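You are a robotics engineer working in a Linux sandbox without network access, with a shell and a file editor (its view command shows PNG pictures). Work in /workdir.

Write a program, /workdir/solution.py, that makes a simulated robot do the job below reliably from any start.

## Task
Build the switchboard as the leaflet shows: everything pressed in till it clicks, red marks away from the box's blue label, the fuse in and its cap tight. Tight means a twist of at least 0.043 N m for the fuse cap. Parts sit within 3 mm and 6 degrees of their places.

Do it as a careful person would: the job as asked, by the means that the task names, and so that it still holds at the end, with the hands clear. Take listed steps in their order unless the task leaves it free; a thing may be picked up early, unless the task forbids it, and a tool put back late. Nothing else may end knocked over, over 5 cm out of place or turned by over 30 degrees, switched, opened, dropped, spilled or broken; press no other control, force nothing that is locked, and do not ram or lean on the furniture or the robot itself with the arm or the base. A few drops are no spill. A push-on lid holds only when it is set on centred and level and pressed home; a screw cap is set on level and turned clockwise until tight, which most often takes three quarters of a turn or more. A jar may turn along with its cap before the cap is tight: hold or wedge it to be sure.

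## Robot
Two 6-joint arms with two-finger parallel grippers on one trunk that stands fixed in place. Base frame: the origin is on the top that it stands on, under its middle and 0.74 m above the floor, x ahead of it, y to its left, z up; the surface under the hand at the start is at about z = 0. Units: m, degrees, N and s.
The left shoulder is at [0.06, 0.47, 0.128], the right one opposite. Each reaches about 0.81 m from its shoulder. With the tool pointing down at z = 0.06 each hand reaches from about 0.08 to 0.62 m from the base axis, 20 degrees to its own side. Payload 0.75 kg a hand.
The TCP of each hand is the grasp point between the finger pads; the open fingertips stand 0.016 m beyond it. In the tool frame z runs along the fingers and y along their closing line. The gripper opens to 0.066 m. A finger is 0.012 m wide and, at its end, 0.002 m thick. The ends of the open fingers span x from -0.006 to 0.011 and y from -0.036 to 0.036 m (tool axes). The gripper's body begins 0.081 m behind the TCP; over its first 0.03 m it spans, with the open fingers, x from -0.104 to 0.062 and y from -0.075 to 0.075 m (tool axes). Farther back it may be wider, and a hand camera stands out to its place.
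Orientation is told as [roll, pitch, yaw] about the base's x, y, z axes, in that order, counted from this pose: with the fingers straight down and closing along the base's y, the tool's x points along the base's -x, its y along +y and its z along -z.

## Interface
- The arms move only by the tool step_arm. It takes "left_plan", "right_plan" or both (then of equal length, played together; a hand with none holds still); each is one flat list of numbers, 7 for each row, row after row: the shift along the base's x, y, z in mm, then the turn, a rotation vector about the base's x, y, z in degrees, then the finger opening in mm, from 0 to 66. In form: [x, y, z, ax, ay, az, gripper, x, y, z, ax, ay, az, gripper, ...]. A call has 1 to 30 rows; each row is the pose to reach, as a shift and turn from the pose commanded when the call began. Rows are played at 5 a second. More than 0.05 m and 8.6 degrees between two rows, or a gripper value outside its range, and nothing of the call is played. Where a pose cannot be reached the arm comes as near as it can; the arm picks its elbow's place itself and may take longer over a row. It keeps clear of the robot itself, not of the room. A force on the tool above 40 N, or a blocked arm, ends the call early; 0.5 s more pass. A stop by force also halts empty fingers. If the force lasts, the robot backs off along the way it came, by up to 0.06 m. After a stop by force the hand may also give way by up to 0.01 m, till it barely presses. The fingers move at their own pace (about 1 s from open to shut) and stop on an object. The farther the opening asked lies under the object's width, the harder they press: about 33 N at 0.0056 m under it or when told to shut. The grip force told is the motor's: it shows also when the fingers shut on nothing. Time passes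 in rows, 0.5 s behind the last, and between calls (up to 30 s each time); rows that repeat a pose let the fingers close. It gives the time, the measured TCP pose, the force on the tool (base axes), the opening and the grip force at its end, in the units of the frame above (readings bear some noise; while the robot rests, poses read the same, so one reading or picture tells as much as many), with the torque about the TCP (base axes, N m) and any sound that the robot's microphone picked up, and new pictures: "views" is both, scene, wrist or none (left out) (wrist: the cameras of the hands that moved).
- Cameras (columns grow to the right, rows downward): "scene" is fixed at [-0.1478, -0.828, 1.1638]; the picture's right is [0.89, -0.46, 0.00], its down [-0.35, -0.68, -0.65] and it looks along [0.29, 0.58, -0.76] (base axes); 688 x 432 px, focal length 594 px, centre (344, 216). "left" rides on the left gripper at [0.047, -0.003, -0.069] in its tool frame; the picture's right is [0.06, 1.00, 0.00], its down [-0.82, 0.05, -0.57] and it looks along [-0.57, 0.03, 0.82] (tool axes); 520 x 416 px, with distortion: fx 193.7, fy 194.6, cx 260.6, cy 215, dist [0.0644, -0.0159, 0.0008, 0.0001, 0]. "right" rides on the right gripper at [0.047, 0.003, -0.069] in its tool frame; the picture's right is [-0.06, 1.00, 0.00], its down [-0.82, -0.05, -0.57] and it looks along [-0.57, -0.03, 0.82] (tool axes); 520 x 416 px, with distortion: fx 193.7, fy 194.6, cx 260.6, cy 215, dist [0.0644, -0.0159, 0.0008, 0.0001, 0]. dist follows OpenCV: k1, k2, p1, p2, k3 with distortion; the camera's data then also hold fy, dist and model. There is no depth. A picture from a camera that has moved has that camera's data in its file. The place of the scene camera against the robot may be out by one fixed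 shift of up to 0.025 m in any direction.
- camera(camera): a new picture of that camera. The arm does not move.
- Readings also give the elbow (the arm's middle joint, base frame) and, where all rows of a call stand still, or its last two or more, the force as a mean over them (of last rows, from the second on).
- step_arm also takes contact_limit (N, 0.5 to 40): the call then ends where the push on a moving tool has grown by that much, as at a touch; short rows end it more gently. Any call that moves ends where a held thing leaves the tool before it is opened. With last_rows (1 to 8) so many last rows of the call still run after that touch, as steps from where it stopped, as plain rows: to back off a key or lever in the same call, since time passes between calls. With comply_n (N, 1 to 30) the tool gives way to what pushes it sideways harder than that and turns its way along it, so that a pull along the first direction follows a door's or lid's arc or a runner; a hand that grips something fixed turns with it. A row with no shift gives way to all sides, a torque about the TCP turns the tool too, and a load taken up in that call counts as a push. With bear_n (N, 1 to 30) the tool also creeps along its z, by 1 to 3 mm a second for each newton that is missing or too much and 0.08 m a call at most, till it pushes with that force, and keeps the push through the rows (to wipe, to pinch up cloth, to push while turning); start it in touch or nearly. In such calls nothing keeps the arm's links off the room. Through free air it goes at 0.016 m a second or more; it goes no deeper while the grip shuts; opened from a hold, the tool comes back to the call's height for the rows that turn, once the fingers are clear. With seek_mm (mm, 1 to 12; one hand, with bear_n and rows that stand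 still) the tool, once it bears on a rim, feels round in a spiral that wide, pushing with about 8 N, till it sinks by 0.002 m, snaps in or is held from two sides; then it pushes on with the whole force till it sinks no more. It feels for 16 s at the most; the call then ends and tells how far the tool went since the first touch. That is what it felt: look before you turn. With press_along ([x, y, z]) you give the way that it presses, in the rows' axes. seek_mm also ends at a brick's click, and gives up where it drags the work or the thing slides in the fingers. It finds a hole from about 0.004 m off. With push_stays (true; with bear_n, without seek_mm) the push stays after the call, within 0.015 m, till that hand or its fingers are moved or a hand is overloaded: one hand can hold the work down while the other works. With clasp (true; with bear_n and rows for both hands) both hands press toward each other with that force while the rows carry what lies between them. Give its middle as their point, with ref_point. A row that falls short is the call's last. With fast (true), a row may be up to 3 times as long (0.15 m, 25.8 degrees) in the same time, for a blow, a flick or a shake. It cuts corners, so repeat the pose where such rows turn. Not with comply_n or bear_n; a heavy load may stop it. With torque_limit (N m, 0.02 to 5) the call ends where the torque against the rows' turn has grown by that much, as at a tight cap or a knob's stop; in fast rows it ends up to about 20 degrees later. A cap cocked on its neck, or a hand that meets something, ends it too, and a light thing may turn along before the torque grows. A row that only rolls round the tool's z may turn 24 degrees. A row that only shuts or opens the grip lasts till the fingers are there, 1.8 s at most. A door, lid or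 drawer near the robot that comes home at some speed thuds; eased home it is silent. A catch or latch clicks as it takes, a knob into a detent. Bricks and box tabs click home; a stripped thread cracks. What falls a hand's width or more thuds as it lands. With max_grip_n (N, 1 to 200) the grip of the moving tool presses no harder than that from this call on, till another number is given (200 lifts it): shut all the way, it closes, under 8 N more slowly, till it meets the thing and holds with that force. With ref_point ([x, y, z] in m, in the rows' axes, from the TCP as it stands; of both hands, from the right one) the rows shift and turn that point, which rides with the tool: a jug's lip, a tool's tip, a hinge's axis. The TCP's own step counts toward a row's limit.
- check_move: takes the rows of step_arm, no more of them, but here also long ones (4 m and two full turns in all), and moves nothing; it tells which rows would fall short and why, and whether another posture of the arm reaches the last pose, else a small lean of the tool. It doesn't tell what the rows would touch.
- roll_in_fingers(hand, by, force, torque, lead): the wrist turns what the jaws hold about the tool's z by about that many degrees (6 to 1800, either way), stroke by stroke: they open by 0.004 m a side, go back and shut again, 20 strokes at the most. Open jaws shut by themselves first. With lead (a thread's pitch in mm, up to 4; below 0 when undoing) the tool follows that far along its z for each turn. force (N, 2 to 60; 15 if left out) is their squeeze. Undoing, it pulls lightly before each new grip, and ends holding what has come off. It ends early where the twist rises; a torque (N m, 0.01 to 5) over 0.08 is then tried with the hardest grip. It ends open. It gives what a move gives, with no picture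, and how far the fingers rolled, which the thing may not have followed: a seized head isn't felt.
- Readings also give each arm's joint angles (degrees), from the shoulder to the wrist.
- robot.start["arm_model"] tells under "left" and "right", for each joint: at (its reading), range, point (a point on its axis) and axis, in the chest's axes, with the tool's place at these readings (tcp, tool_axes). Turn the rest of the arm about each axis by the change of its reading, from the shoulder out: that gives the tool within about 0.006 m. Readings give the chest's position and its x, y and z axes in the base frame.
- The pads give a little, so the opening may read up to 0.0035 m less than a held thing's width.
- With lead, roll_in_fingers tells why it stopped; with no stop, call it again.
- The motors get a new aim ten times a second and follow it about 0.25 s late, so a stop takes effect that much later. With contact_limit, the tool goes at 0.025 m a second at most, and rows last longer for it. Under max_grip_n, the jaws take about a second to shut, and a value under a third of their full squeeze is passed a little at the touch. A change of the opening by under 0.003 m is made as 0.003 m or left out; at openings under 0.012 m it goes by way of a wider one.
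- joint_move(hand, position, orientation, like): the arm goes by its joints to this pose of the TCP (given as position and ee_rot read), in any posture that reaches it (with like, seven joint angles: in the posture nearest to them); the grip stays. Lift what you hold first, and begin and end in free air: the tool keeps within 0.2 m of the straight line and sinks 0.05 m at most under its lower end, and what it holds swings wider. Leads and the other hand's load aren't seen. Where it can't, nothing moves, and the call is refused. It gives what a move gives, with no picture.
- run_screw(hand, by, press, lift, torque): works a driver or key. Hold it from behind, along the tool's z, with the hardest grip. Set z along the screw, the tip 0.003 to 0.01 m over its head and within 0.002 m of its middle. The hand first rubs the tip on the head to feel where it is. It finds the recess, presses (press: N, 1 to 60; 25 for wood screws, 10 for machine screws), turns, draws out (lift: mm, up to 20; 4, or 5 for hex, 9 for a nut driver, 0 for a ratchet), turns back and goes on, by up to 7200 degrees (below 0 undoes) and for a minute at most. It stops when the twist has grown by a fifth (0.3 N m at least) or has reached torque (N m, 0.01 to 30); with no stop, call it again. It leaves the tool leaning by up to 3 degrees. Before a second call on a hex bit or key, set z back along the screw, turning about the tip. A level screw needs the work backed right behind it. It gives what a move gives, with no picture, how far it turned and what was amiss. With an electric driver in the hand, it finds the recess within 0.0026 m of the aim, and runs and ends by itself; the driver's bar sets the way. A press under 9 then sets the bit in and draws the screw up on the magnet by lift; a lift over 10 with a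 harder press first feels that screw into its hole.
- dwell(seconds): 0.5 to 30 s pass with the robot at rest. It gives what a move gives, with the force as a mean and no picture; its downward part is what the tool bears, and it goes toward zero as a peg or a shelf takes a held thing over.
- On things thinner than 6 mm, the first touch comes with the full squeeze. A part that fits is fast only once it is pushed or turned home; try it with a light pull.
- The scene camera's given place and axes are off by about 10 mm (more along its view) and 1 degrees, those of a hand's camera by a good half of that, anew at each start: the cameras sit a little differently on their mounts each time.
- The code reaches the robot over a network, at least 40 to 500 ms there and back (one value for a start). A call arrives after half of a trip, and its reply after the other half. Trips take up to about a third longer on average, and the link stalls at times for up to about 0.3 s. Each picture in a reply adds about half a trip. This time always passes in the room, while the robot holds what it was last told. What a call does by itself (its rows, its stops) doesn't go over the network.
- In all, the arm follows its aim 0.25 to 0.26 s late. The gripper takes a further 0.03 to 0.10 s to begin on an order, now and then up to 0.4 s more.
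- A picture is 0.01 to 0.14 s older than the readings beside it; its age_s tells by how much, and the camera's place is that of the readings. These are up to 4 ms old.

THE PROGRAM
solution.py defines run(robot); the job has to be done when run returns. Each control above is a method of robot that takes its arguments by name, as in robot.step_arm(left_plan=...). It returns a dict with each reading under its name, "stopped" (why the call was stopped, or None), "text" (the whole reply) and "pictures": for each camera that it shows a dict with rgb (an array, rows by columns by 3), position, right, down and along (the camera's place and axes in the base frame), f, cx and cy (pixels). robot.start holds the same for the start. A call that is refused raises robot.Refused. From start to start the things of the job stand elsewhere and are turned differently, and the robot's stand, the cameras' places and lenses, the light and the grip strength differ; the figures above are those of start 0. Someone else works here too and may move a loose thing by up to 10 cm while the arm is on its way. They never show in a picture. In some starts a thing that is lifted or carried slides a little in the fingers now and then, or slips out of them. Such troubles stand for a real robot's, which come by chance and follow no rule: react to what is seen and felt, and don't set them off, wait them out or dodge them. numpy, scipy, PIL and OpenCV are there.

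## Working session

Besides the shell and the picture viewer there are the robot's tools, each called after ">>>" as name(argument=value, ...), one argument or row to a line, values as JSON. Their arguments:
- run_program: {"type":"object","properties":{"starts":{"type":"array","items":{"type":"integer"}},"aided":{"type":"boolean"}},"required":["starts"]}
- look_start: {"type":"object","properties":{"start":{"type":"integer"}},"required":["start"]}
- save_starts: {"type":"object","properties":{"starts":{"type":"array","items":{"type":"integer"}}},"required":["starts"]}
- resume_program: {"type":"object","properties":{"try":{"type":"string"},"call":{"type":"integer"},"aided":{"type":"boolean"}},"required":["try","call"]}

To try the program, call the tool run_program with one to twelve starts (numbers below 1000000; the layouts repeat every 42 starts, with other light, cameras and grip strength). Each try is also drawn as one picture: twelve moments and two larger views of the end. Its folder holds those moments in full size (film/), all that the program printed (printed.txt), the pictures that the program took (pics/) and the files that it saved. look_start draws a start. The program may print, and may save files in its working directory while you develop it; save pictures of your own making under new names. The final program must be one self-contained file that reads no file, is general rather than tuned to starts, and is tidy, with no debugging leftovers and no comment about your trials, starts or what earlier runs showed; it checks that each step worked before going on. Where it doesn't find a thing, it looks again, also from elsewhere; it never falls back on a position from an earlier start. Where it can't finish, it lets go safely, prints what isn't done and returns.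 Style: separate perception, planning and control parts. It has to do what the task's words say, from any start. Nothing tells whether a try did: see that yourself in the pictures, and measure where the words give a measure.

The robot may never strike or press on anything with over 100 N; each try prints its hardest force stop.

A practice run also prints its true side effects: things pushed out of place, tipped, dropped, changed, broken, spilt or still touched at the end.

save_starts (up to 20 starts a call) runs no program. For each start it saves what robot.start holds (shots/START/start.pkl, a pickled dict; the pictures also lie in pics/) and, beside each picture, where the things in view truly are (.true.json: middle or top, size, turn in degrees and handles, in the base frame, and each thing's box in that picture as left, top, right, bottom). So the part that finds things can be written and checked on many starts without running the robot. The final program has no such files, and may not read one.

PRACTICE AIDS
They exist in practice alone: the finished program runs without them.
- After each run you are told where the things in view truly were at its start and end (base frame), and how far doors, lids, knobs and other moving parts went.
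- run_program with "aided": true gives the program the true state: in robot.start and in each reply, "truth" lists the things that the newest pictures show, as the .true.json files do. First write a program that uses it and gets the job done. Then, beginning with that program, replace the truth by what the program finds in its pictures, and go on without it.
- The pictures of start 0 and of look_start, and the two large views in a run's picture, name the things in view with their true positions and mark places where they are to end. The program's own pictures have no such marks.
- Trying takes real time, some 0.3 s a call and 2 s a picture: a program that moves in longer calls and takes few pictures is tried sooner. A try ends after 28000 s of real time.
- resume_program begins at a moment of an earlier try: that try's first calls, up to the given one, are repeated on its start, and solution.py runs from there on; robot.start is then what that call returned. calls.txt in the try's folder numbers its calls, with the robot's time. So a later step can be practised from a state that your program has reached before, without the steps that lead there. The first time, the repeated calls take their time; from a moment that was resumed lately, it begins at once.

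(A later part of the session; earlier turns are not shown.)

```bash
cd /workdir; cat src/55_skills*
```

```text
PARKED = {hand: radial_pose(hand, 0, 230, 290) for hand in HANDS}
IN_HAND = spread((0.9, 0.4, 0.9), (0.7, 1.2, 0.7))
HOPS = np.array([0 * Z, 1.2 * Y, -1.2 * Y, 1.6 * X, -1.6 * X, 0 * Z])
TIGHT = 2 * 0.043  # N m
CAP_OPENING = 30.0
BOX_CREEP = spread((2, 2, 0), (0, 0, 1))


class Worker:
    """Looks, takes and sets down, with the map kept up to date."""

    def __init__(self, robot):
        self.robot, self.world = robot, World()
        self.planner = Planner(self.world)
        self.arms = {hand: Arm(robot, hand) for hand in HANDS}
        self.busy, self.load, self.width, self.failed_grips = None, None, 0.0, []
        self.troubles = Trouble, robot.Refused, np.linalg.LinAlgError

    def where(self, hand):
        return self.world.hand_pose(hand, self.arms[hand].joints)

    def check_load(self, hand):
        """Notices where the carried part has left the fingers."""
        if self.load is not None and self.arms[hand].opening < max(self.width - 8, 0.25 * self.width):
            thing, self.load = self.load, None
            self.world.lose(thing, self.where(hand)[:3, 3])
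            raise Trouble(f'the {thing.kind} slipped out of the fingers')

    def follow(self, hand, path, **options):
        done = self.arms[hand].follow(path, **options)
        self.check_load(hand)
        return done

    def glide(self, hand, pose, step=12.0, **options):
        """Moves the hand straight to a pose."""
        here = self.where(hand)
        gap = untwist(inverse(here) @ pose)
        count = int(max(norm(gap[:3]) / step, norm(gap[3:]) / (4 * DEG))) + 1
        return self.follow(hand, self.world.joints_for(hand, blend(here, pose, np.arange(1, count + 1) / count)), **options)

    def rise(self, hand, height=HOVER):
        return self.glide(hand, raised(hand, shift(height * Z) @ self.where(hand), 0, 602))

    def lower(self, hand, pose, limit=6.0, step=3.0):
        """Lets the hand down to a pose in small steps. Tells how far above it something bore it up, or 0."""
        arm, height = self.arms[hand], self.where(hand)[2, 3] - pose[2, 3]
        way = np.sign(self.world.joints_for(hand, pose) - self.world.joints_for(hand, shift(Z) @ pose)) * (0, 1, 1, 0, 1, 0)
        for left in np.linspace(height, 0, int(abs(height) / step) + 2)[1:]:
            arm.press(self.world.joints_for(hand, shift(left * Z) @ pose), way)
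            self.check_load(hand)
            height = self.where(hand)[2, 3] - pose[2, 3]
            if height < 0.3:
                break
            if arm.force[2] > limit:
                note('   borne', height, arm.force)  #D
                arm.press(self.world.joints_for(hand, shift(height * Z) @ pose), way)
                return height
        return 0

    def bear(self, hand, pose, forces, floor=-np.inf):
        """Bears down with these forces in turn, over the place of a pose and no lower than a floor above it.

        Tells whether something clicked.
        """
        arm, clicks = self.arms[hand], self.arms[hand].clicks
        way = np.sign(self.world.joints_for(hand, pose) - self.world.joints_for(hand, shift(Z) @ pose)) * (0, 1, 1, 0, 1, 0)
        push = np.zeros(3)
        if not forces or self.where(hand)[2, 3] - pose[2, 3] < floor:
            return False
        for force in forces:
            height = self.where(hand)[2, 3] - pose[2, 3]
            if height < floor:
                break
            push[2] = -force
            went = arm.press(self.world.joints_for(hand, shift(height * Z) @ pose), way, push)
            note('   bear', force, arm.force, (self.where(hand) - pose)[:3, 3])  #D
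            push[:2] += 0.4 * arm.force[:2]
            if arm.clicks > clicks or not went:
                break
        arm.press(self.world.joints_for(hand, shift((self.where(hand)[2, 3] - pose[2, 3]) * Z) @ pose), 0)
        return arm.clicks > clicks

    def change_to(self, hand):
        """Gets the other hand out of this one's way."""
        if self.busy not in (None, hand):
            self.travel(self.busy, PARKED[self.busy])
        self.busy = hand

    def travel(self, hand, pose):
        """Takes the hand round the obstacles to a pose."""
        self.change_to(hand)
        arm = self.arms[hand]
        width = arm.jaws - JAW_ROOM if self.load is None else self.width
        for _ in range(2):
            paths = self.planner.routes(hand, arm.joints, pose, width, self.load)
            if self.follow(hand, next((path for path in paths if self.clears_body(hand, path, arm.jaws)), paths[0])):
                return
        raise Trouble(f'the {hand} arm was stopped on its way')

    def clears_body(self, hand, path, opening):
        """Asks the robot about a path of joint angles that comes near its own body."""
        arm, path = self.arms[hand], np.array(path)
        if not near_the_body(chain(hand, path)[0]):
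            return True
        rows = np.reshape(arm.rows(arm.aim(path[::-len(path) // 30][::-1], 0)), (-1, 7))
        rows[:, 6] = opening
        text = self.robot.check_move(**{f'{hand}_plan': rows.ravel().tolist()})['text']
        note('   check', chain(hand, path[-1])[0][:3, 3], text[:150]) if 'short' in text else 0  #D
        return 'body' not in text

    def reachable(self, hand, pose, width):
        """Rules out grips that have failed, and poses that the robot's own body is in the way of."""
        for other, failed in self.failed_grips:
            if other == hand and norm(pose[:3, 3] - failed[:3, 3]) < 15 and norm(untwist(inverse(failed) @ pose)[3:]) < 12 * DEG:
                return False
        if not near_the_body(pose):
            return True
        over = raised(hand, pose, 200, 580)
        descent = within_range(self.world.joints_for(hand, blend(over, shift(-3 * Z) @ pose, np.linspace(0, 1, 6))))
        return self.clears_body(hand, [*joint_steps(self.arms[hand].joints, descent[0]), *descent], min(width + JAW_ROOM, OPEN))

    def look(self, hand, reach=280, thorough=False):
        """Takes a picture and brings the map up to date with it."""
        view = self.arms[hand].view()
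        self.world.prepare(view)
        self.check_load(hand)
        if self.load is not None:
            self.world.track(view, self.load)
        self.world.sweep(view, reach, thorough)
        self.planner.relief.carve(view, self.world.camera(view))
        return view

    def look_at_box(self, hand):
        """Takes a picture in which the box, or most of what is in it, has to be where it is thought to be."""
        view = self.look(hand)
        if self.world.box.seen_in is not view and not self.world.measure_contents(view):
            self.rise(hand)
            self.find_box()
            raise Trouble('the box had moved')
        return view

    def survey(self):
        for hand, arm in self.arms.items():
            views = []
            for opening in (22, 44, OPEN):
                arm.set_jaws(opening)
                views.append(arm.view())
            self.world.mounts[hand], quality = find_mount(views)
            note(hand, 'mount', untwist(inverse(CAMERA_MOUNT[hand]) @ self.world.mounts[hand]) / [1, 1, 1, DEG, DEG, DEG], quality)  #D
            self.travel(hand, PARKED[hand])
        views = []
        for hand in HANDS[::-1]:
            for pose in survey_poses(hand):
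                self.travel(hand, pose)
                views.append(self.arms[hand].view())
        if not learn_world(self.world, views):
            raise Trouble('the box was not found')
        for view in views:
            self.world.sweep(view)
        for view in views:
            self.planner.relief.carve(view, self.world.camera(view))
        self.planner.relief.update(self.world)

    def take(self, thing, carry):
        """Grips a part as planned and lifts it. Tells False, with the hand still clear, if the plan is out of date."""
        world, hand, arm = self.world, carry.hand, self.arms[carry.hand]
        planned, kind = world.pose_of(thing), thing.kind
        if hand != self.busy:
            self.change_to(hand)
            if not self.reachable(hand, planned @ carry.grip, carry.width):
                return False
        arm.jaws = min(carry.width + JAW_ROOM, OPEN)
        self.travel(hand, shift(HOVER * Z) @ planned @ carry.grip)
        for height in (16, 0):
            view = self.look(hand)
            if thing.parent is not None:
                world.measure(view, thing)
            change = untwist(inverse(planned) @ world.pose_of(thing))
            note('  take', thing.kind, height, thing.seen_in is view, change / [1, 1, 1, DEG, DEG, DEG])  #D
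            if thing not in world.things or thing.kind != kind or norm(change[:3]) > 10 or norm(change[3:]) > 12 * DEG:
                self.rise(hand, HOVER - 16) if not height else None
                return False
            if height and view not in (thing.seen_in, thing.parent and thing.parent.seen_in):
                self.failed_grips.append((hand, planned @ carry.grip))
                if not thing.best_fit:
                    world.lose(thing, planned[:3, 3])
                thing.best_fit = 0
                raise Trouble(f'the {kind} is not clearly seen')
            pose = world.pose_of(thing) @ carry.grip
            if not self.glide(hand, shift(height * Z) @ pose):
                self.failed_grips.append((hand, pose))
                raise Trouble(f'the hand could not get down to the {kind}')
        for _ in range(2):
            if np.abs(self.where(hand)[:3, 3] - pose[:3, 3]).max() > 1.2:
                self.glide(hand, pose)
        miss = (inverse(self.where(hand)) @ pose)[:3, 3]
        arm.set_jaws(0)
        note('  grip', miss, 'opening', arm.opening, carry.width)  #D
        opening = arm.opening
        if not max(-5, -carry.width / 2) < opening - carry.width < 3.5:
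            arm.set_jaws(carry.width + JAW_ROOM)
            self.rise(hand)
            self.failed_grips.append((hand, pose))
            if kind == 'fuse' and thing.parent is not None and opening < 1 and thing.seen_in is not view:
                world.fuse_in_block = False
                world.lose(thing, pose[:3, 3])
            world.loosen(thing, spread((5, 5, 0), (0, 0, 10)))
            self.look(hand)
            raise Trouble(f'the grip on the {kind} is wrong')
        world.put(thing, shift(miss * (1, 0, 1)) @ inverse(carry.grip), IN_HAND, hand)
        if kind == 'knob':
            world.loosen(thing, turned(spread(0, (0, 0, 6)), inverse(thing.pose)))
        self.load, self.width = thing, carry.width
        world.fuse_in_block &= kind != 'fuse'
        self.rise(hand)
        self.look(hand)
        note('  held', untwist(thing.pose @ carry.grip) / [1, 1, 1, DEG, DEG, DEG])  #D
        return True

    def release(self, room=JAW_ROOM):
        thing, hand = self.load, self.load.parent
        pose = self.where(hand) @ thing.pose
        self.load = None
        self.arms[hand].set_jaws(self.width + room)
        self.world.put(thing, pose, spread(2, 3))
        return pose

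    def set_down(self, carry):
        """Stands the carried part on the table."""
        thing, hand = self.load, carry.hand
        self.travel(hand, shift(HOVER * Z) @ carry.target @ inverse(thing.pose))
        spin = thing.pose
        self.look(hand)
        if norm(untwist(inverse(spin) @ thing.pose)[3:]) > 8 * DEG:
            return
        lowest = off_the_table((carry.target @ inverse(thing.pose))[None], self.width)[0]
        self.glide(hand, shift(6 * Z) @ lowest)
        self.glide(hand, lowest, 3)
        pose = self.release()
        note('  set down', untwist(inverse(carry.target) @ pose) / [1, 1, 1, DEG, DEG, DEG])  #D
        self.world.put(thing, shift((pose - carry.target)[:3, 3] * (1, 1, 0)) @ carry.target, spread((2.5, 2.5, 0.25), (0.4, 0.4, 4)))
        self.rise(hand)
        self.look(hand)

    def lay_down(self):
        """Gets rid of a load that is held so awkwardly that it can't be stood anywhere."""
        thing, hand = self.load, self.load.parent
        pose = self.planner.laying_pose(thing, self.width)
        self.travel(hand, shift(HOVER * Z) @ pose)
        self.glide(hand, shift(8 * Z) @ pose)
        self.lower(hand, pose)
        self.world.lose(thing, self.release(2 * JAW_ROOM)[:3, 3])
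        self.rise(hand, 2 * HOVER)

    def hand_for(self, host, pose):
        """Where the hand must be for its load to be at a pose in another thing's frame."""
        return self.world.pose_of(host) @ pose @ inverse(self.load.pose)

    def bring(self, thing, host=None, goals=np.zeros((0, 4, 4)), costs=()):
        """Carries a part, with regrips on the table as needed, till it hangs over one of these poses in the
        host's frame, and tells which. Without goals it is stood upright on the table."""
        world, kind = self.world, thing.kind
        for _ in range(14):
            if thing not in world.things or (thing.kind != kind and host):
                raise Trouble(f'the {kind} is not where or what it seemed')
            self.planner.relief.update(world)
            carry = self.planner.next_carry(thing, world.pose_of(host) @ goals if host else goals, costs,
                                            self.reachable, self.width, host if host is not world.box else None)
            if carry is None:
                if self.load is not None and not host:
                    self.lay_down()
                raise Trouble(f'no way was found to move the {kind}')
            if self.load is None:
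                self.take(thing, carry)
            elif carry.final:
                goal, grip = inverse(world.pose_of(host)) @ carry.target, thing.pose
                self.travel(carry.hand, shift(HOVER * Z) @ self.hand_for(host, goal))
                self.look(carry.hand)
                if norm(untwist(inverse(grip) @ thing.pose)[3:]) < 8 * DEG:
                    return goal
            else:
                self.set_down(carry)
                if host is None and self.load is None and world.pose_of(thing)[2, 2] > 0.99:
                    return None
        raise Trouble(f'the {kind} could not be brought to its place')

    def misfit(self, host, pose):
        """How the load is off a pose in the host's frame."""
        return untwist(inverse(self.world.pose_of(host) @ pose) @ self.where(self.load.parent) @ self.load.pose)

    def align(self, host, pose):
        """Holds the load at a pose in the host's frame, going by the pictures."""
        hand = self.load.parent
        for _ in range(4):
            self.glide(hand, self.hand_for(host, pose))
            before = self.misfit(host, pose)
            view = self.look_at_box(hand)
            miss = self.misfit(host, pose)
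            note('  align', miss / [1, 1, 1, DEG, DEG, DEG], (miss - before) / [1, 1, 1, DEG, DEG, DEG], self.load.seen_in is view)  #D
            if norm(miss[:2]) < 2.5 and norm(miss[3:]) < 1.5 * DEG:
                return

    def hover(self, hand, pose, tolerance):
        """Brings the hand over a pose as exactly as its joints allow."""
        for _ in range(4):
            miss = untwist(inverse(self.where(hand)) @ pose)
            if norm((self.where(hand) - pose)[:2, 3]) < tolerance and norm(miss[:3]) < 3 and norm(miss[3:]) < 0.6 * DEG:
                return
            self.glide(hand, pose)

    def insert(self, host, goal, entry, forces=(), lead_in=1.0):
        """Lets the load down into its place, whose mouth it meets so far above the goal, and tells how far above
        the goal it has come to rest. Where it is borne up at the mouth, it tries close by.

        Of the forces, the first two may be used at the mouth and the others farther in.
        """
        hand = self.load.parent
        for hop in lead_in * HOPS:
            if not hop.any():
                self.align(host, shift((entry + 5) * Z) @ goal)
            pose = self.hand_for(host, shift(hop) @ goal)
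            self.hover(hand, shift((entry + 4) * Z) @ pose, 0.6)
            if self.lower(hand, pose) > 1:
                self.bear(hand, pose, forces[:2], 1)
            note('  insert', hop, self.misfit(host, goal) / [1, 1, 1, DEG, DEG, DEG])  #D
            self.world.loosen(self.world.box, BOX_CREEP / 4)
            if self.misfit(host, goal)[2] < entry - 3.5:
                self.bear(hand, self.hand_for(host, goal @ shift(self.misfit(host, goal)[:3] * (1, 1, 0))), forces[2:], 1)
                self.world.loosen(self.world.box, BOX_CREEP)
                self.look(hand)
                miss = self.misfit(host, goal)
                note('  inserted', miss / [1, 1, 1, DEG, DEG, DEG])  #D
                if norm(miss[:2]) < 2.5 and miss[2] < entry - (5.5 if norm(miss[3:]) < 6 * DEG else 17):
                    return miss[2]
            self.rise(hand, entry + 5 - self.misfit(host, goal)[2])
        raise Trouble(f'the {self.load.kind} did not go into its place')

    def turn_cap(self, axis, steps, twists):
        """Turns the gripped cap clockwise about an upright axis by so many steps at most. Tells whether it is tight.

        That shows in the twist on the wrist, as against those felt before, or else in that the box turns along.
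        """
        world, hand, arm = self.world, self.busy, self.arms[self.busy]
        start, joints, box_before, dragged = self.where(hand), arm.joints, world.box.pose, 0
        blur = 0.25 * norm(start[:2, 2])
        for angle in TURNING_STEP * np.arange(1, steps + 1):
            spin = shift(axis) @ planar(0, 0, -angle, -CAP_PITCH * angle / (2 * np.pi)) @ shift(-axis)
            before, joints = joints, world.joints_for(hand, spin @ start)
            if not arm.press(joints, np.clip((joints - before) / DEG, -1, 1), -4 * Z):
                raise Trouble('the hand was stopped while it turned the cap')
            free_running = np.median([0.015] * 5 + twists)
            twists.append(arm.roll_torque)
            if twists[-1] - free_running < TIGHT / 2 - blur and not dragged:
                continue
            readings = [arm.roll_torque for _ in range(5) if arm.play([arm.command])]
            swing = np.r_[np.cross(Z, world.box.pose[:3, 3] - axis), Z] * 5 * DEG
            world.loosen(world.box, np.outer(swing, swing) + BOX_CREEP / 4)
            self.look(hand)
            along = -heading((inverse(box_before) @ world.box.pose)[:, 0])
            box_before, dragged = world.box.pose, (dragged + 1) * (along > 0.4 * TURNING_STEP)
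            note('   twist', len(twists) * 8, np.mean(readings) - free_running, free_running, blur, 'box', along / DEG)  #D
            if np.mean(readings) - free_running > TIGHT + blur or dragged > 1:
                return True
        return False

    def grip_cap(self, host, grip, hand):
        """Grips the cap that sits on its neck. The jaws shut about the neck's axis, which centres a loose cap."""
        world, arm = self.world, self.arms[hand]
        arm.jaws = CAP_OPENING
        self.travel(hand, shift(HOVER * Z) @ world.pose_of(host) @ grip)
        for height in (15, 0):
            self.look_at_box(hand)
            self.glide(hand, shift(height * Z) @ world.pose_of(host) @ grip)
        self.hover(hand, world.pose_of(host) @ grip, 0.6)
        arm.set_jaws(0)
        return 15 < arm.opening < 21

    def leave_cap(self):
        arm = self.arms[self.busy]
        arm.press(arm.joints, 0)
        arm.set_jaws(CAP_OPENING)
        self.rise(self.busy, 25)
        self.world.loosen(self.world.box, BOX_CREEP)

    def push_home(self, thing, spot, travel, forces):
        """Presses with the fingertips on a spot of a part that has so far to go, till it clicks."""
        world, clicks = self.world, self.clicks()
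        hand, pose, opening = self.planner.poke(thing, spot, sorted(HANDS, key=lambda hand: hand != self.busy))
        self.arms[hand].jaws = opening
        if hand != self.busy or norm((self.where(hand) - pose)[:, 2]) > 0.1 or norm((self.where(hand) - pose)[:, 0]) > 0.1:
            self.travel(hand, shift(HOVER * Z) @ pose)
            before = world.pose_of(thing)
            self.look_at_box(hand)
            pose = world.pose_of(thing) @ inverse(before) @ pose
        self.arms[hand].set_jaws(opening)
        self.glide(hand, shift(5 * Z) @ pose)
        self.hover(hand, shift(5 * Z) @ pose, 1)
        self.lower(hand, shift(-(travel + 3) * Z) @ pose, 4)
        if self.clicks() == clicks:
            self.bear(hand, pose, forces)
        self.rise(hand, 20)
        self.arms[hand].jaws = OPEN
        self.rise(hand, HOVER - 20)
        world.loosen(world.box, BOX_CREEP)

    def clicks(self):
        return sum(arm.clicks for arm in self.arms.values())

    def look_at(self, point, tried, facing=Z, distances=(150, 200, 260), without=(), thorough=False):
        """Looks at a point from a place unlike those tried before; gives the picture, or None."""
        hands = HANDS if self.load is None else [self.load.parent]
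        choices = itertools.islice(self.planner.viewpoints(point, facing, distances, tried, hands, without), 8)
        choice = next((choice for choice in choices if self.reachable(*choice, OPEN)), None)
        if choice is None:
            return None
        if self.load is None:
            self.arms[choice[0]].jaws = OPEN
        self.travel(*choice)
        view = self.look(choice[0], 400, thorough)
        tried.append(self.world.camera(view)[:3, 3])
        return view

    def inspect(self, thing, margin):
        """Looks at a part's face till its kind and the side of its mark are clear."""
        tried = []
        while thing in self.world.things and thing.certainty < margin and len(tried) < 3:
            pose = self.world.pose_of(thing)
            if not self.look_at(apply(pose, thing.shape.high * Z), tried, pose[:3, 2], without=[thing]):
                return
            note('  inspect', thing.kind, thing.kind_margin, thing.turn_margin)  #D

    def find_box(self):
        tried, box = [], self.world.box
        for _ in range(4):
            view = self.look_at(apply(box.pose, 60 * Z), tried, distances=(260, 300))
            if view and self.world.refind_box(view):
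                return
        raise Trouble('the box is lost')

    def search(self, kind, found):
        """Looks where something was lost, on the box, at what is unexplained, and all over the table, till found() holds."""
        world = self.world
        note('  SEARCH', kind, world.last_loss, np.round(world.open_riddles()[:8]).tolist())  #D

        def search_round(place, count, distances):
            tried, views = [], []
            while len(views) < count and not found():
                views.append(self.look_at(place, tried, distances=distances, thorough=True))
            return found() or world.find_fallen([view for view in views if view], kind, self.planner.in_the_open) and found()

        if world.last_loss is not None and search_round(world.last_loss, 3, (240, 290)):
            return True
        if search_round(apply(world.box.pose, PLATE_TOP * Z), 3, (200, 240)):
            return True
        for azimuth, count in ((8, 1), (-8, 3)):
            for place in [place for place in world.open_riddles() if self.planner.in_the_open(place)][:8]:
                if search_round(place, count, (150, 200, 260)):
                    return True
            for thing in world.standing():
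                if thing.parent is None and thing.best_fit < 0.85:
                    world.remove(thing)
            for hand in HANDS:
                self.arms[hand].jaws = OPEN
                for pose in survey_poses(hand, azimuth):
                    self.travel(hand, pose)
                    self.look(hand, 400, True)
                    if found():
                        return True
        return False

    def recover(self):
        """Gets the hand clear after a trouble, and stands its load on the table."""
        if self.busy and self.where(self.busy)[2, 3] < 90:
            self.rise(self.busy, 110 - self.where(self.busy)[2, 3])
        if self.load is not None:
            self.bring(self.load)

    def withdraw(self):
        """Leaves the hands empty and clear of everything, as far as that can be done."""
        for move in (self.recover, self.recover, lambda: self.busy and self.travel(self.busy, PARKED[self.busy])):
            with contextlib.suppress(*self.troubles):
                move()
```

```bash
cd /workdir; cat src/60_job*; cat src/20_parts*
```

```text
# ======================================================================================================
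# The job
# ======================================================================================================

SURE = 60
HALF_TURNS, ANY_TURN = (planar(0, 0, np.arange(0, 360, step) * DEG) for step in (180, 30))
PRESS_FORCES = (10, 15, 20, 24, 28, 32, 35, 35)
PRESS_SPOTS = {'switch': [(0, 0, 33.5)], 'fuse holder': [(0, 0, NECK_TOP)], 'pilot light': [(0, 0, 32)],
               'bell push': [(0, 0, 33.3)], 'regulator': [(0, -9, FACE_HEIGHT)], 'socket': [(0, 0, FACE_HEIGHT)],
               'frame': [(x, 0, 8) for x in (0, 30, -30)], 'knob': [(0, 0, 16)]}
KIT = [kind for kind, _ in SLOTS] + ['frame', 'frame', 'knob', 'fuse', 'fuse cap']


class Job:
    """The leaflet's steps, each tried again where it goes wrong."""

    def __init__(self, robot):
        self.worker = Worker(robot)
        self.world, self.planner = self.worker.world, self.worker.planner
        self.fitted, self.twists, self.earlier_clicks = {}, [], 0

    def candidates(self, kind):
        """The loose parts that lie on the box and may be of this kind, or else that seem to be, or else that may be."""
        parts = [thing for thing in self.world.things if kind in thing.kinds and thing not in self.fitted.values()
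                 and (thing.kind == kind or thing.kind_margin < SURE)]
        in_the_way = [part for part in parts if part.fallen and apply(part.pose, part.shape.middle)[2] > 30]
        return in_the_way or [part for part in parts if part.kind == kind and part.kind_margin > SURE / 3] or parts

    def all_known(self, kind):
        """Whether the map holds as many parts with this kind's outline as the kit has."""
        kinds = LOOKALIKES.get(kind, [(kind,)])[0]
        return sum(thing.kind in kinds for thing in self.world.things) >= sum(other in kinds for other in KIT)

    def choose(self, kind):
        """A loose part that is surely of this kind."""
        worker = self.worker
        if not self.all_known(kind):
            worker.search(kind, lambda: self.all_known(kind))
        for _ in range(20):
            if not self.candidates(kind) and not worker.search(kind, lambda: self.candidates(kind)):
                break
            part = min(self.candidates(kind), key=lambda part: (part.parent is None, -part.certainty))
            if part.certainty < SURE and part.parent is None:
                worker.inspect(part, SURE)
            if part.kind == kind and part.certainty > SURE / 2 and part in self.world.things:
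                return part
            if part in self.world.things and (part.certainty < SURE / 2 or part.fallen):
                worker.bring(part)
        raise Trouble(f'no {kind} was found')

    def settle(self, part, pose, doubt):
        """Finds how high a part sits in the box, which is thought to be at a pose. Tells whether it was seen."""
        worker, world = self.worker, self.world
        world.put(part, pose, spread((0.3, 0.3, doubt), 0.5), world.box)
        return world.measure(worker.look_at_box(worker.busy), part)

    def leave(self, name, *guesses):
        """Lets go of the load in the box, and makes sure that it is there."""
        self.fitted[name] = self.worker.load
        self.worker.release(8)
        self.world.put(self.fitted[name], guesses[0][0], spread(1, 1), self.world.box)
        self.worker.rise(self.worker.busy, 25)
        self.verify(name, *guesses)

    def verify(self, name, *guesses):
        """Makes sure that a part is in the box, at one of these (pose, doubt) pairs."""
        part, tried = self.fitted[name], []
        while not any(self.settle(part, *guess) for guess in guesses):
            middle = apply(self.world.pose_of(part), part.shape.high * Z)
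            if len(tried) > 1 or not self.worker.look_at(middle, tried, without=[part]):
                self.forget(name)

    def forget(self, name):
        part = self.fitted.pop(name)
        self.world.lose(part, self.world.pose_of(part)[:3, 3])
        raise Trouble(f'the {part.kind} is not where it was left')

    def fit_module(self, number):
        kind, seat = SLOTS[number]
        worker, world = self.worker, self.world
        if number not in self.fitted:
            part = self.choose(kind)
            spins = HALF_TURNS[:part.shape.turns]
            goals = np.array([shift(height * Z) @ seat @ spin for height in (5, 9, 13) for spin in spins])
            goal = worker.bring(part, world.box, goals, np.repeat([0, 0.7, 2], len(spins)))
            stop = goal[2, 3] - seat[2, 3]
            height = worker.insert(world.box, goal, BODY_HEIGHT - stop, (10, 12, 14, 17, 20, 20))
            note('  let go at', height + stop)  #D
            self.leave(number, (shift(height * Z) @ goal, 4), (shift((1 - stop) * Z) @ goal, 1.5))
            note('  rest', mm(inverse(seat) @ part.pose))  #D
        self.press_home(number, seat @ planar(0, 0, np.pi * (self.fitted[number].pose[0, 0] < 0)))

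    def clicked(self):
        return self.worker.clicks() > self.earlier_clicks

    def press_home(self, name, seat):
        """Presses a part till it clicks. Unless it does so, or sits flush after all, it counts as loose."""
        part = self.fitted[name]
        for spot in (3 * PRESS_SPOTS[part.kind])[:3]:
            if not self.clicked():
                self.worker.push_home(part, spot, part.pose[2, 3] - seat[2, 3] + 1, PRESS_FORCES)
                seen = self.settle(part, seat, 1.5) or self.settle(part, shift(5 * Z) @ seat, 4)
                note('  pushed', part.kind, seen, self.clicked(), mm(inverse(seat) @ part.pose))  #D
        if not self.clicked() and part.pose[2, 3] - seat[2, 3] > 0.8:
            del self.fitted[name]
            raise Trouble(f'the {part.kind} did not click')
        note('  SEATED', name, part.kind, self.clicked(), mm(inverse(seat) @ part.pose))  #D
        self.world.put(part, seat, spread(0.2, 0.3), self.world.box)

    def press_on(self, name, kind, host, seats, entry):
        """Sets a frame or the knob on and presses it home, in the grip or else with the fingertips."""
        worker, world = self.worker, self.world
        in_box = inverse(world.box.pose) @ world.pose_of(host)
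        if name not in self.fitted:
            goal = worker.bring(self.choose(kind), host, seats, np.zeros(len(seats)))
            worker.insert(host, goal, entry, (8, 10), 1.3)
            if not self.clicked():
                worker.bear(worker.busy, worker.hand_for(host, goal), PRESS_FORCES)
            self.leave(name, (in_box @ goal, 1.5))
        self.press_home(name, max(in_box @ seats, key=lambda seat: seat[:3, 0] @ self.fitted[name].pose[:3, 0]))

    def fit_frame(self, number):
        self.press_on(f'frame {number}', 'frame', self.world.box, FRAME_SEATS[number] @ HALF_TURNS, 9)

    def fit_knob(self):
        self.press_on('knob', 'knob', self.fitted[REGULATOR], FACE_SEAT[None], SHAFT_TOP - FACE_HEIGHT)

    def fit_fuse(self):
        worker, world, holder = self.worker, self.world, self.fitted[HOLDER]
        if 'fuse' in self.fitted:
            return self.verify('fuse', (holder.pose @ FUSE_SEAT, 1))
        part = self.choose('fuse')
        ends = np.array([np.eye(4), rigid(turn(np.pi * Y), 32 * Z)])
        goals = (shift(2 * Z) @ FUSE_SEAT @ ANY_TURN[:, None] @ ends).reshape(-1, 4, 4)
        goal = worker.bring(part, holder, goals, np.zeros(len(goals)))
        if goal[2, 2] < 0:
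            goal = goal @ ends[1]
            world.put(part, part.pose @ ends[1], IN_HAND, part.parent)
        worker.insert(holder, goal, NECK_TOP - goal[2, 3], lead_in=1.8)
        self.leave('fuse', (holder.pose @ FUSE_SEAT, 1))
        note('  SEATED fuse', mm(inverse(holder.pose @ FUSE_SEAT) @ part.pose))  #D

    def plan_stroke(self, grips, hands):
        """The hand for a stroke of the cap, its first pose in the holder's frame, and the number of steps."""
        holder = self.fitted[HOLDER]
        inside = [self.fitted[name] for name in (HOLDER, 'fuse', 'cap') if name in self.fitted]
        hand, poses = self.planner.stroke(self.world.pose_of(holder) @ CAP_ON_NECK, grips, hands, inside)
        note('  stroke', hand, len(poses) * 8, poses[0][:3, 2])  #D
        return hand, CAP_ON_NECK @ poses[0], len(poses) - 1

    def seat_cap(self):
        """Sets the cap on its neck and keeps hold of it. Tells by how many steps it can be turned in that grip."""
        worker, holder, cap = self.worker, self.fitted[HOLDER], self.choose('fuse cap')
        worker.bring(cap, holder, CAP_ON_NECK @ ANY_TURN, np.zeros(len(ANY_TURN)))
        hand, grip, steps = self.plan_stroke([inverse(cap.pose)], [cap.parent])
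        goal = shift(-Z) @ grip @ cap.pose
        worker.travel(hand, shift(HOVER * Z) @ worker.hand_for(holder, goal))
        worker.look(hand)
        worker.insert(holder, goal, 13, lead_in=1.8)
        self.fitted['cap'], self.twists, worker.load = cap, [], None
        self.world.put(cap, holder.pose @ CAP_ON_NECK, spread(0.5, 1), self.world.box)
        return steps

    def regrip_cap(self):
        hand, grip, steps = self.plan_stroke(TURNING_GRIPS, HANDS)
        if not self.worker.grip_cap(self.fitted[HOLDER], grip, hand):
            self.worker.leave_cap()
            self.forget('cap')
        return steps

    def fit_cap(self):
        worker, holder, tight = self.worker, self.fitted[HOLDER], False
        while not tight:
            if len(self.twists) * TURNING_STEP > 6 * 2 * np.pi:
                raise Trouble('the cap does not get tight')
            steps = self.regrip_cap() if 'cap' in self.fitted else self.seat_cap()
            try:
                tight = worker.turn_cap(self.world.pose_of(holder)[:3, 3], steps, self.twists)
            finally:
                worker.leave_cap()
        seen = self.settle(self.fitted['cap'], holder.pose @ FACE_SEAT, 1.5)
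        note('  SEATED cap', len(self.twists) * 8, seen, mm(inverse(holder.pose @ FACE_SEAT) @ self.fitted['cap'].pose))  #D

    def persist(self, step):
        """Tries a step till it works. Gives None then, or else the last trouble."""
        self.earlier_clicks, last = self.worker.clicks(), None
        for _ in range(8):
            try:
                if last:
                    self.worker.recover()
                step()
                return None
            except self.worker.troubles as trouble:
                note('TROUBLE', trouble)  #D
                last = trouble
        return last

    def steps(self):
        """The leaflet's steps, each with its name."""
        yield 'finding the parts', self.worker.survey
        for number, (kind, _) in enumerate(SLOTS):
            yield f'module {number + 1} ({kind})', functools.partial(self.fit_module, number)
        for number in range(len(FRAME_SEATS)):
            yield f'cover frame {number + 1}', functools.partial(self.fit_frame, number)
        yield from (('knob', self.fit_knob), ('fuse', self.fit_fuse), ('fuse cap', self.fit_cap))

    def work(self, steps):
        """Takes the steps in their order, as far as they work, and leaves the hands clear."""
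        for done, (_, step) in enumerate(steps):
            trouble = self.persist(step)
            if trouble:
                print(f'Stopped: {trouble}. Not done:', ', '.join(name for name, _ in steps[done:]))
                break
            checkpoint(str(len(steps) - done - 1), self)  #D
        self.worker.withdraw()


def run(robot):
    job = Job(robot)
    job.work(list(job.steps()))
# ======================================================================================================
# The parts, and where the leaflet puts them
# ======================================================================================================

# Classes of pixels, and the paints of the parts: a class and a colour in a white-balanced picture.
TABLE, WHITE, DARK, SLATE, WARM, RED, GREEN = range(7)
PAINT = {'table': (TABLE, (85, 112, 106)), 'white': (WHITE, (165, 172, 176)), 'steel': (WHITE, (110, 125, 140)),
         'dark': (DARK, (46, 48, 56)), 'black': (DARK, (24, 24, 28)), 'slate': (SLATE, (95, 105, 122)),
         'tan': (WARM, (150, 135, 85)), 'wood': (WARM, (160, 125, 80)), 'yellow': (WARM, (140, 135, 40)),
         'red': (RED, (140, 40, 40)), 'green': (GREEN, (35, 120, 60))}

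PITCH, ROW, PLATE_TOP = 22.5, 39.0, 40.0
BODY_HEIGHT, FACE_HEIGHT = 22.0, 31.0
NARROW = ('switch', 'fuse holder', 'pilot light', 'bell push')
WIDE = ('socket', 'regulator')


def cuboid(xs, ys, zs):
    return lattice(xs, ys, zs)


def rod(radius, zs, x=0, y=0, sides=16):
    angles = np.arange(sides) * 2 * np.pi / sides
    return np.array([(x + radius * np.cos(a), y + radius * np.sin(a), z) for z in zs for a in angles])


def both(half):
    return -half, half


class Shape:
    """A part as painted convex solids, with points along its edges and the ways in which it can rest.

    With by_hue it is sought by its outer edges alone, and by their change of hue rather than of brightness.
    """

    def __init__(self, solids, rests, turns=1, spacing=2.0, by_hue=False):
        self.turns, self.by_hue, self.paints = turns, by_hue, [paint for paint, _ in solids]
        self.classes = np.array([PAINT[paint][0] for paint, _ in solids])
        self.colours = np.array([PAINT[paint][1] for paint, _ in solids], float)
        self.solids = [corners for _, corners in solids]
        self.corners = np.concatenate(self.solids)
        self.low, self.high = self.corners.min(0), self.corners.max(0)
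        self.middle, self.radius = (self.low + self.high) / 2, norm(self.high - self.low) / 2
        self.rests = [self.resting(turn(np.array(rest) * DEG)) for rest in rests]
        planes, edges = [], []
        for corners in self.solids:
            hull = ConvexHull(corners)
            _, first, face = np.unique(hull.equations.round(4) + 0.0, axis=0, return_index=True, return_inverse=True)
            planes.append(hull.equations[first])
            for one, (triangle, neighbours) in enumerate(zip(hull.simplices, hull.neighbors)):
                for corner, other in enumerate(neighbours):
                    if other > one and face[one] != face[other]:
                        a, b = corners[np.delete(triangle, corner)]
                        count = max(1, round(norm(b - a) / spacing))
                        edges += [(a + (b - a) * (k + 0.5) / count, (b - a) / count,
                                   hull.equations[one, :3], hull.equations[other, :3]) for k in range(count)]
        self.planes = np.concatenate(planes)
        self.owner = np.repeat(np.arange(len(planes)), [len(p) for p in planes])
        self.first_plane = np.searchsorted(self.owner, np.arange(len(planes)))
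        edges = np.array(edges)
        if by_hue:
            edges = edges[(np.abs(edges[:, 0, :2]) > self.high[:2] - 0.1).any(1)]
        self.points, self.steps, self.sides = edges[:, 0], edges[:, 1], edges[:, 2:]

    def resting(self, rotation):
        """The pose in which the part, turned so, lies on the table with its middle over the origin."""
        middle = rotation @ self.middle
        return rigid(rotation, (-middle[0], -middle[1], -(self.corners @ rotation[2]).min()))

    def cast(self, origin, rays):
        """For each ray: how far along it the part is met, on which solid, and the normal there."""
        slope = (self.planes[:, :3] @ rays.T).astype(np.float32)
        slope[slope == 0] = 1e-9
        depth = -(self.planes[:, :3] @ origin + self.planes[:, 3]).astype(np.float32)[:, None] / slope
        entries = np.where(slope < 0, depth, -np.inf)
        near = np.maximum.reduceat(entries, self.first_plane)
        far = np.minimum.reduceat(np.where(slope > 0, depth, np.inf), self.first_plane)
        near[(near > far) | (near < 0)] = np.inf
        solid = near.argmin(0)
        face = np.where(self.owner[:, None] == solid, entries, -np.inf).argmax(0)
        return near.min(0), solid, self.planes[face, :3]

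    def surface(self, random, count=4000):
        """Points strewn over the part's surface, with their normals and classes."""
        samples = []
        for origin in self.middle + 10 * self.radius * unit(random.normal(size=(count // 10, 3))):
            rays = random.uniform(self.middle - self.radius, self.middle + self.radius, (40, 3)) - origin
            depth, solid, normals = self.cast(origin, rays)
            hit = np.isfinite(depth)
            samples.append(np.c_[origin + rays[hit] * depth[hit, None], normals[hit], self.classes[solid[hit]]])
        samples = random.permutation(np.concatenate(samples))
        return samples[:, :3], samples[:, 3:6], samples[:, 6].astype(int)

    def gap(self, points):
        """From the nearest solid's farthest plane: a close lower bound of the distance."""
        return np.maximum.reduceat(points @ self.planes[:, :3].T + self.planes[:, 3], self.first_plane, axis=-1).min(-1)

    def distance(self, points):
        """From the part's bounding box; below zero inside it."""
        beyond = np.abs(points - self.middle) - (self.high - self.low) / 2
        return norm(np.maximum(beyond, 0)) + np.maximum.reduce(list(np.moveaxis(beyond, -1, 0))).clip(max=0)


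def box_shape():
    wall, slot, divider = 3, 19.45, 1.57
    x, y, plate = 88 - wall, 78 - wall, (PLATE_TOP - 12, PLATE_TOP)
    solids = [('white', cuboid(both(88), (s * y, s * 78), (0, PLATE_TOP))) for s in both(1)]
    solids += [('white', cuboid((s * x, s * 88), both(y), (0, PLATE_TOP))) for s in both(1)]
    solids += [('slate', cuboid(both(x), ys, plate)) for ys in ((-y, -ROW - slot), both(ROW - slot), (ROW + slot, y))]
    for row, cuts in ((ROW, (-2, 0, 1)), (-ROW, (-2, -1, 0, 1))):
        bars = [(s * x, s * (3 * PITCH - divider)) for s in both(1)]
        bars += [(cut * PITCH - divider, cut * PITCH + divider) for cut in cuts]
        solids += [('slate', cuboid(xs, (row - slot, row + slot), plate)) for xs in bars]
    return Shape(solids + [('black', cuboid(both(x), both(y), (1, 15)))], [(0, 0, 0)], spacing=3.0)


def module_shape(wide, face, turns=1):
    body, cap = (20.5, 22.2) if wide else (9.3, 11.0)
    foot = cuboid(both(body - 2), both(17.1), [0])
    solids = [('dark', np.concatenate([foot, cuboid(both(body), both(19.1), (3, BODY_HEIGHT))])),
              ('white', cuboid(both(cap), both(22.5), (BODY_HEIGHT, FACE_HEIGHT)))]
    rests = [(0, 0, 0), (0, 85, 0), (0, -85, 0), (80, 0, 0), (-80, 0, 0), (0, 180, 0)]
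    return Shape(solids + face, rests, turns)


def rocker(half, ys, proud):
    """A piece of the switch's sloping rocker."""
    return np.array([(x, y, z) for x in both(half) for y in ys for z in (30, 33.5 - 0.067 * y + proud)])


def frame_shape():
    """The frame's opening widens toward the bottom."""
    bars = [[cuboid(both(74), (s * (22.9 + flare), s * 29.3), zs), cuboid((s * (67.7 + flare), s * 74), both(25), zs)]
            for s in both(1) for flare, zs in ((0, (7, 8)), (2.1, [0]))]
    bars = [np.concatenate(pair) for upper, lower in (bars[:2], bars[2:]) for pair in zip(upper, lower)]
    return Shape([('tan', bar) for bar in bars], [(0, 0, 0)], turns=2, spacing=2.5, by_hue=True)


PRINT = (30, FACE_HEIGHT + 0.1)
ROUND_RESTS = [(0, 0, 0), (0, 90, 0), (0, 180, 0)]
SHAPES = {
    'box': box_shape(),
    'switch': module_shape(False, [('white', rocker(9.4, both(20.5), 0)), ('red', rocker(4, (15.6, 18.5), 0.1))]),
    'fuse holder': module_shape(False, [('dark', rod(5.9, (30, 35.2)))], turns=2),
    'pilot light': module_shape(False, [('green', cuboid(both(6.3), both(13.1), (30, 32)))], turns=2),
    'bell push': module_shape(False, [('yellow', cuboid(both(9), (-16.6, 13.4), (30, 33.3))),
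                                      ('red', cuboid(both(3.8), (16.6, 19.5), PRINT))]),
    'socket': module_shape(True, [('red', cuboid(both(3.9), (18.1, 20.9), PRINT)),
                                  ('black', rod(4.1, PRINT, 0, 10.4, 10))]
                           + [('black', rod(2.7, PRINT, x, -11.6, 8)) for x in both(9.55)]),
    'regulator': module_shape(True, [('red', cuboid(both(3.9), (17.2, 20), PRINT)), ('steel', rod(3, (30, 40.5)))]),
    'frame': frame_shape(),
    'knob': Shape([('dark', rod(12.4, (0, 16))), ('red', cuboid(both(1.5), (1, 12), (15, 16.1)))], ROUND_RESTS),
    'fuse cap': Shape([('dark', rod(9.15, (0, 17.8)))], ROUND_RESTS, turns=12),
    'fuse': Shape([('steel', rod(3, (0, 5), sides=12)), ('white', rod(3, (5, 27), sides=12)),
                   ('steel', rod(3, (27, 32), sides=12))], ROUND_RESTS[:2], turns=12, spacing=0.8),
    'block': Shape([('wood', cuboid(both(22), both(22), (0, 15.5)))], [(0, 0, 0)], turns=4),
}
# The robot's own footings: each arm's plate and column, and the post between the arms.
ARM_FOOT = Shape([('dark', apply(planar(0, 0, np.pi / 8), rod(108, (0, 12), sides=8))), ('dark', rod(61, (0, 85), sides=12))], [], spacing=50)
POST = Shape([('white', rod(50, (0, 30), sides=12)), ('dark', rod(30, (0, 200), sides=8))], [], spacing=50)
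FOOTINGS = [(ARM_FOOT, shift(SHOULDER[hand] * (1, 1, 0))) for hand in HANDS] + [(POST, np.eye(4))]
FUSE_IN_BLOCK = shift(5 * Z)

# The modules in the leaflet's order, each with its middle in the box's frame. The blue label is at -y.
SLOTS = [(kind, shift((x * PITCH, y, PLATE_TOP - BODY_HEIGHT))) for kind, x, y in (
    ('switch', -2.5, ROW), ('socket', -1, ROW), ('switch', 0.5, ROW), ('socket', 2, ROW),
    ('fuse holder', -2.5, -ROW), ('pilot light', -1.5, -ROW), ('switch', -0.5, -ROW),
    ('bell push', 0.5, -ROW), ('regulator', 2, -ROW))]
FRAME_SEATS = [shift((0, y, PLATE_TOP)) for y in (ROW, -ROW)]
HOLDER, REGULATOR = 4, 8
# In their modules' frames: the seat of the knob and of the fuse cap, the fuse's seat, and the tops of neck and shaft.
FACE_SEAT, FUSE_SEAT, NECK_TOP, SHAFT_TOP = shift(FACE_HEIGHT * Z), shift(14 * Z), 35.2, 40.5
CAP_ON_NECK, CAP_PITCH = shift(33.5 * Z), 1.4
```

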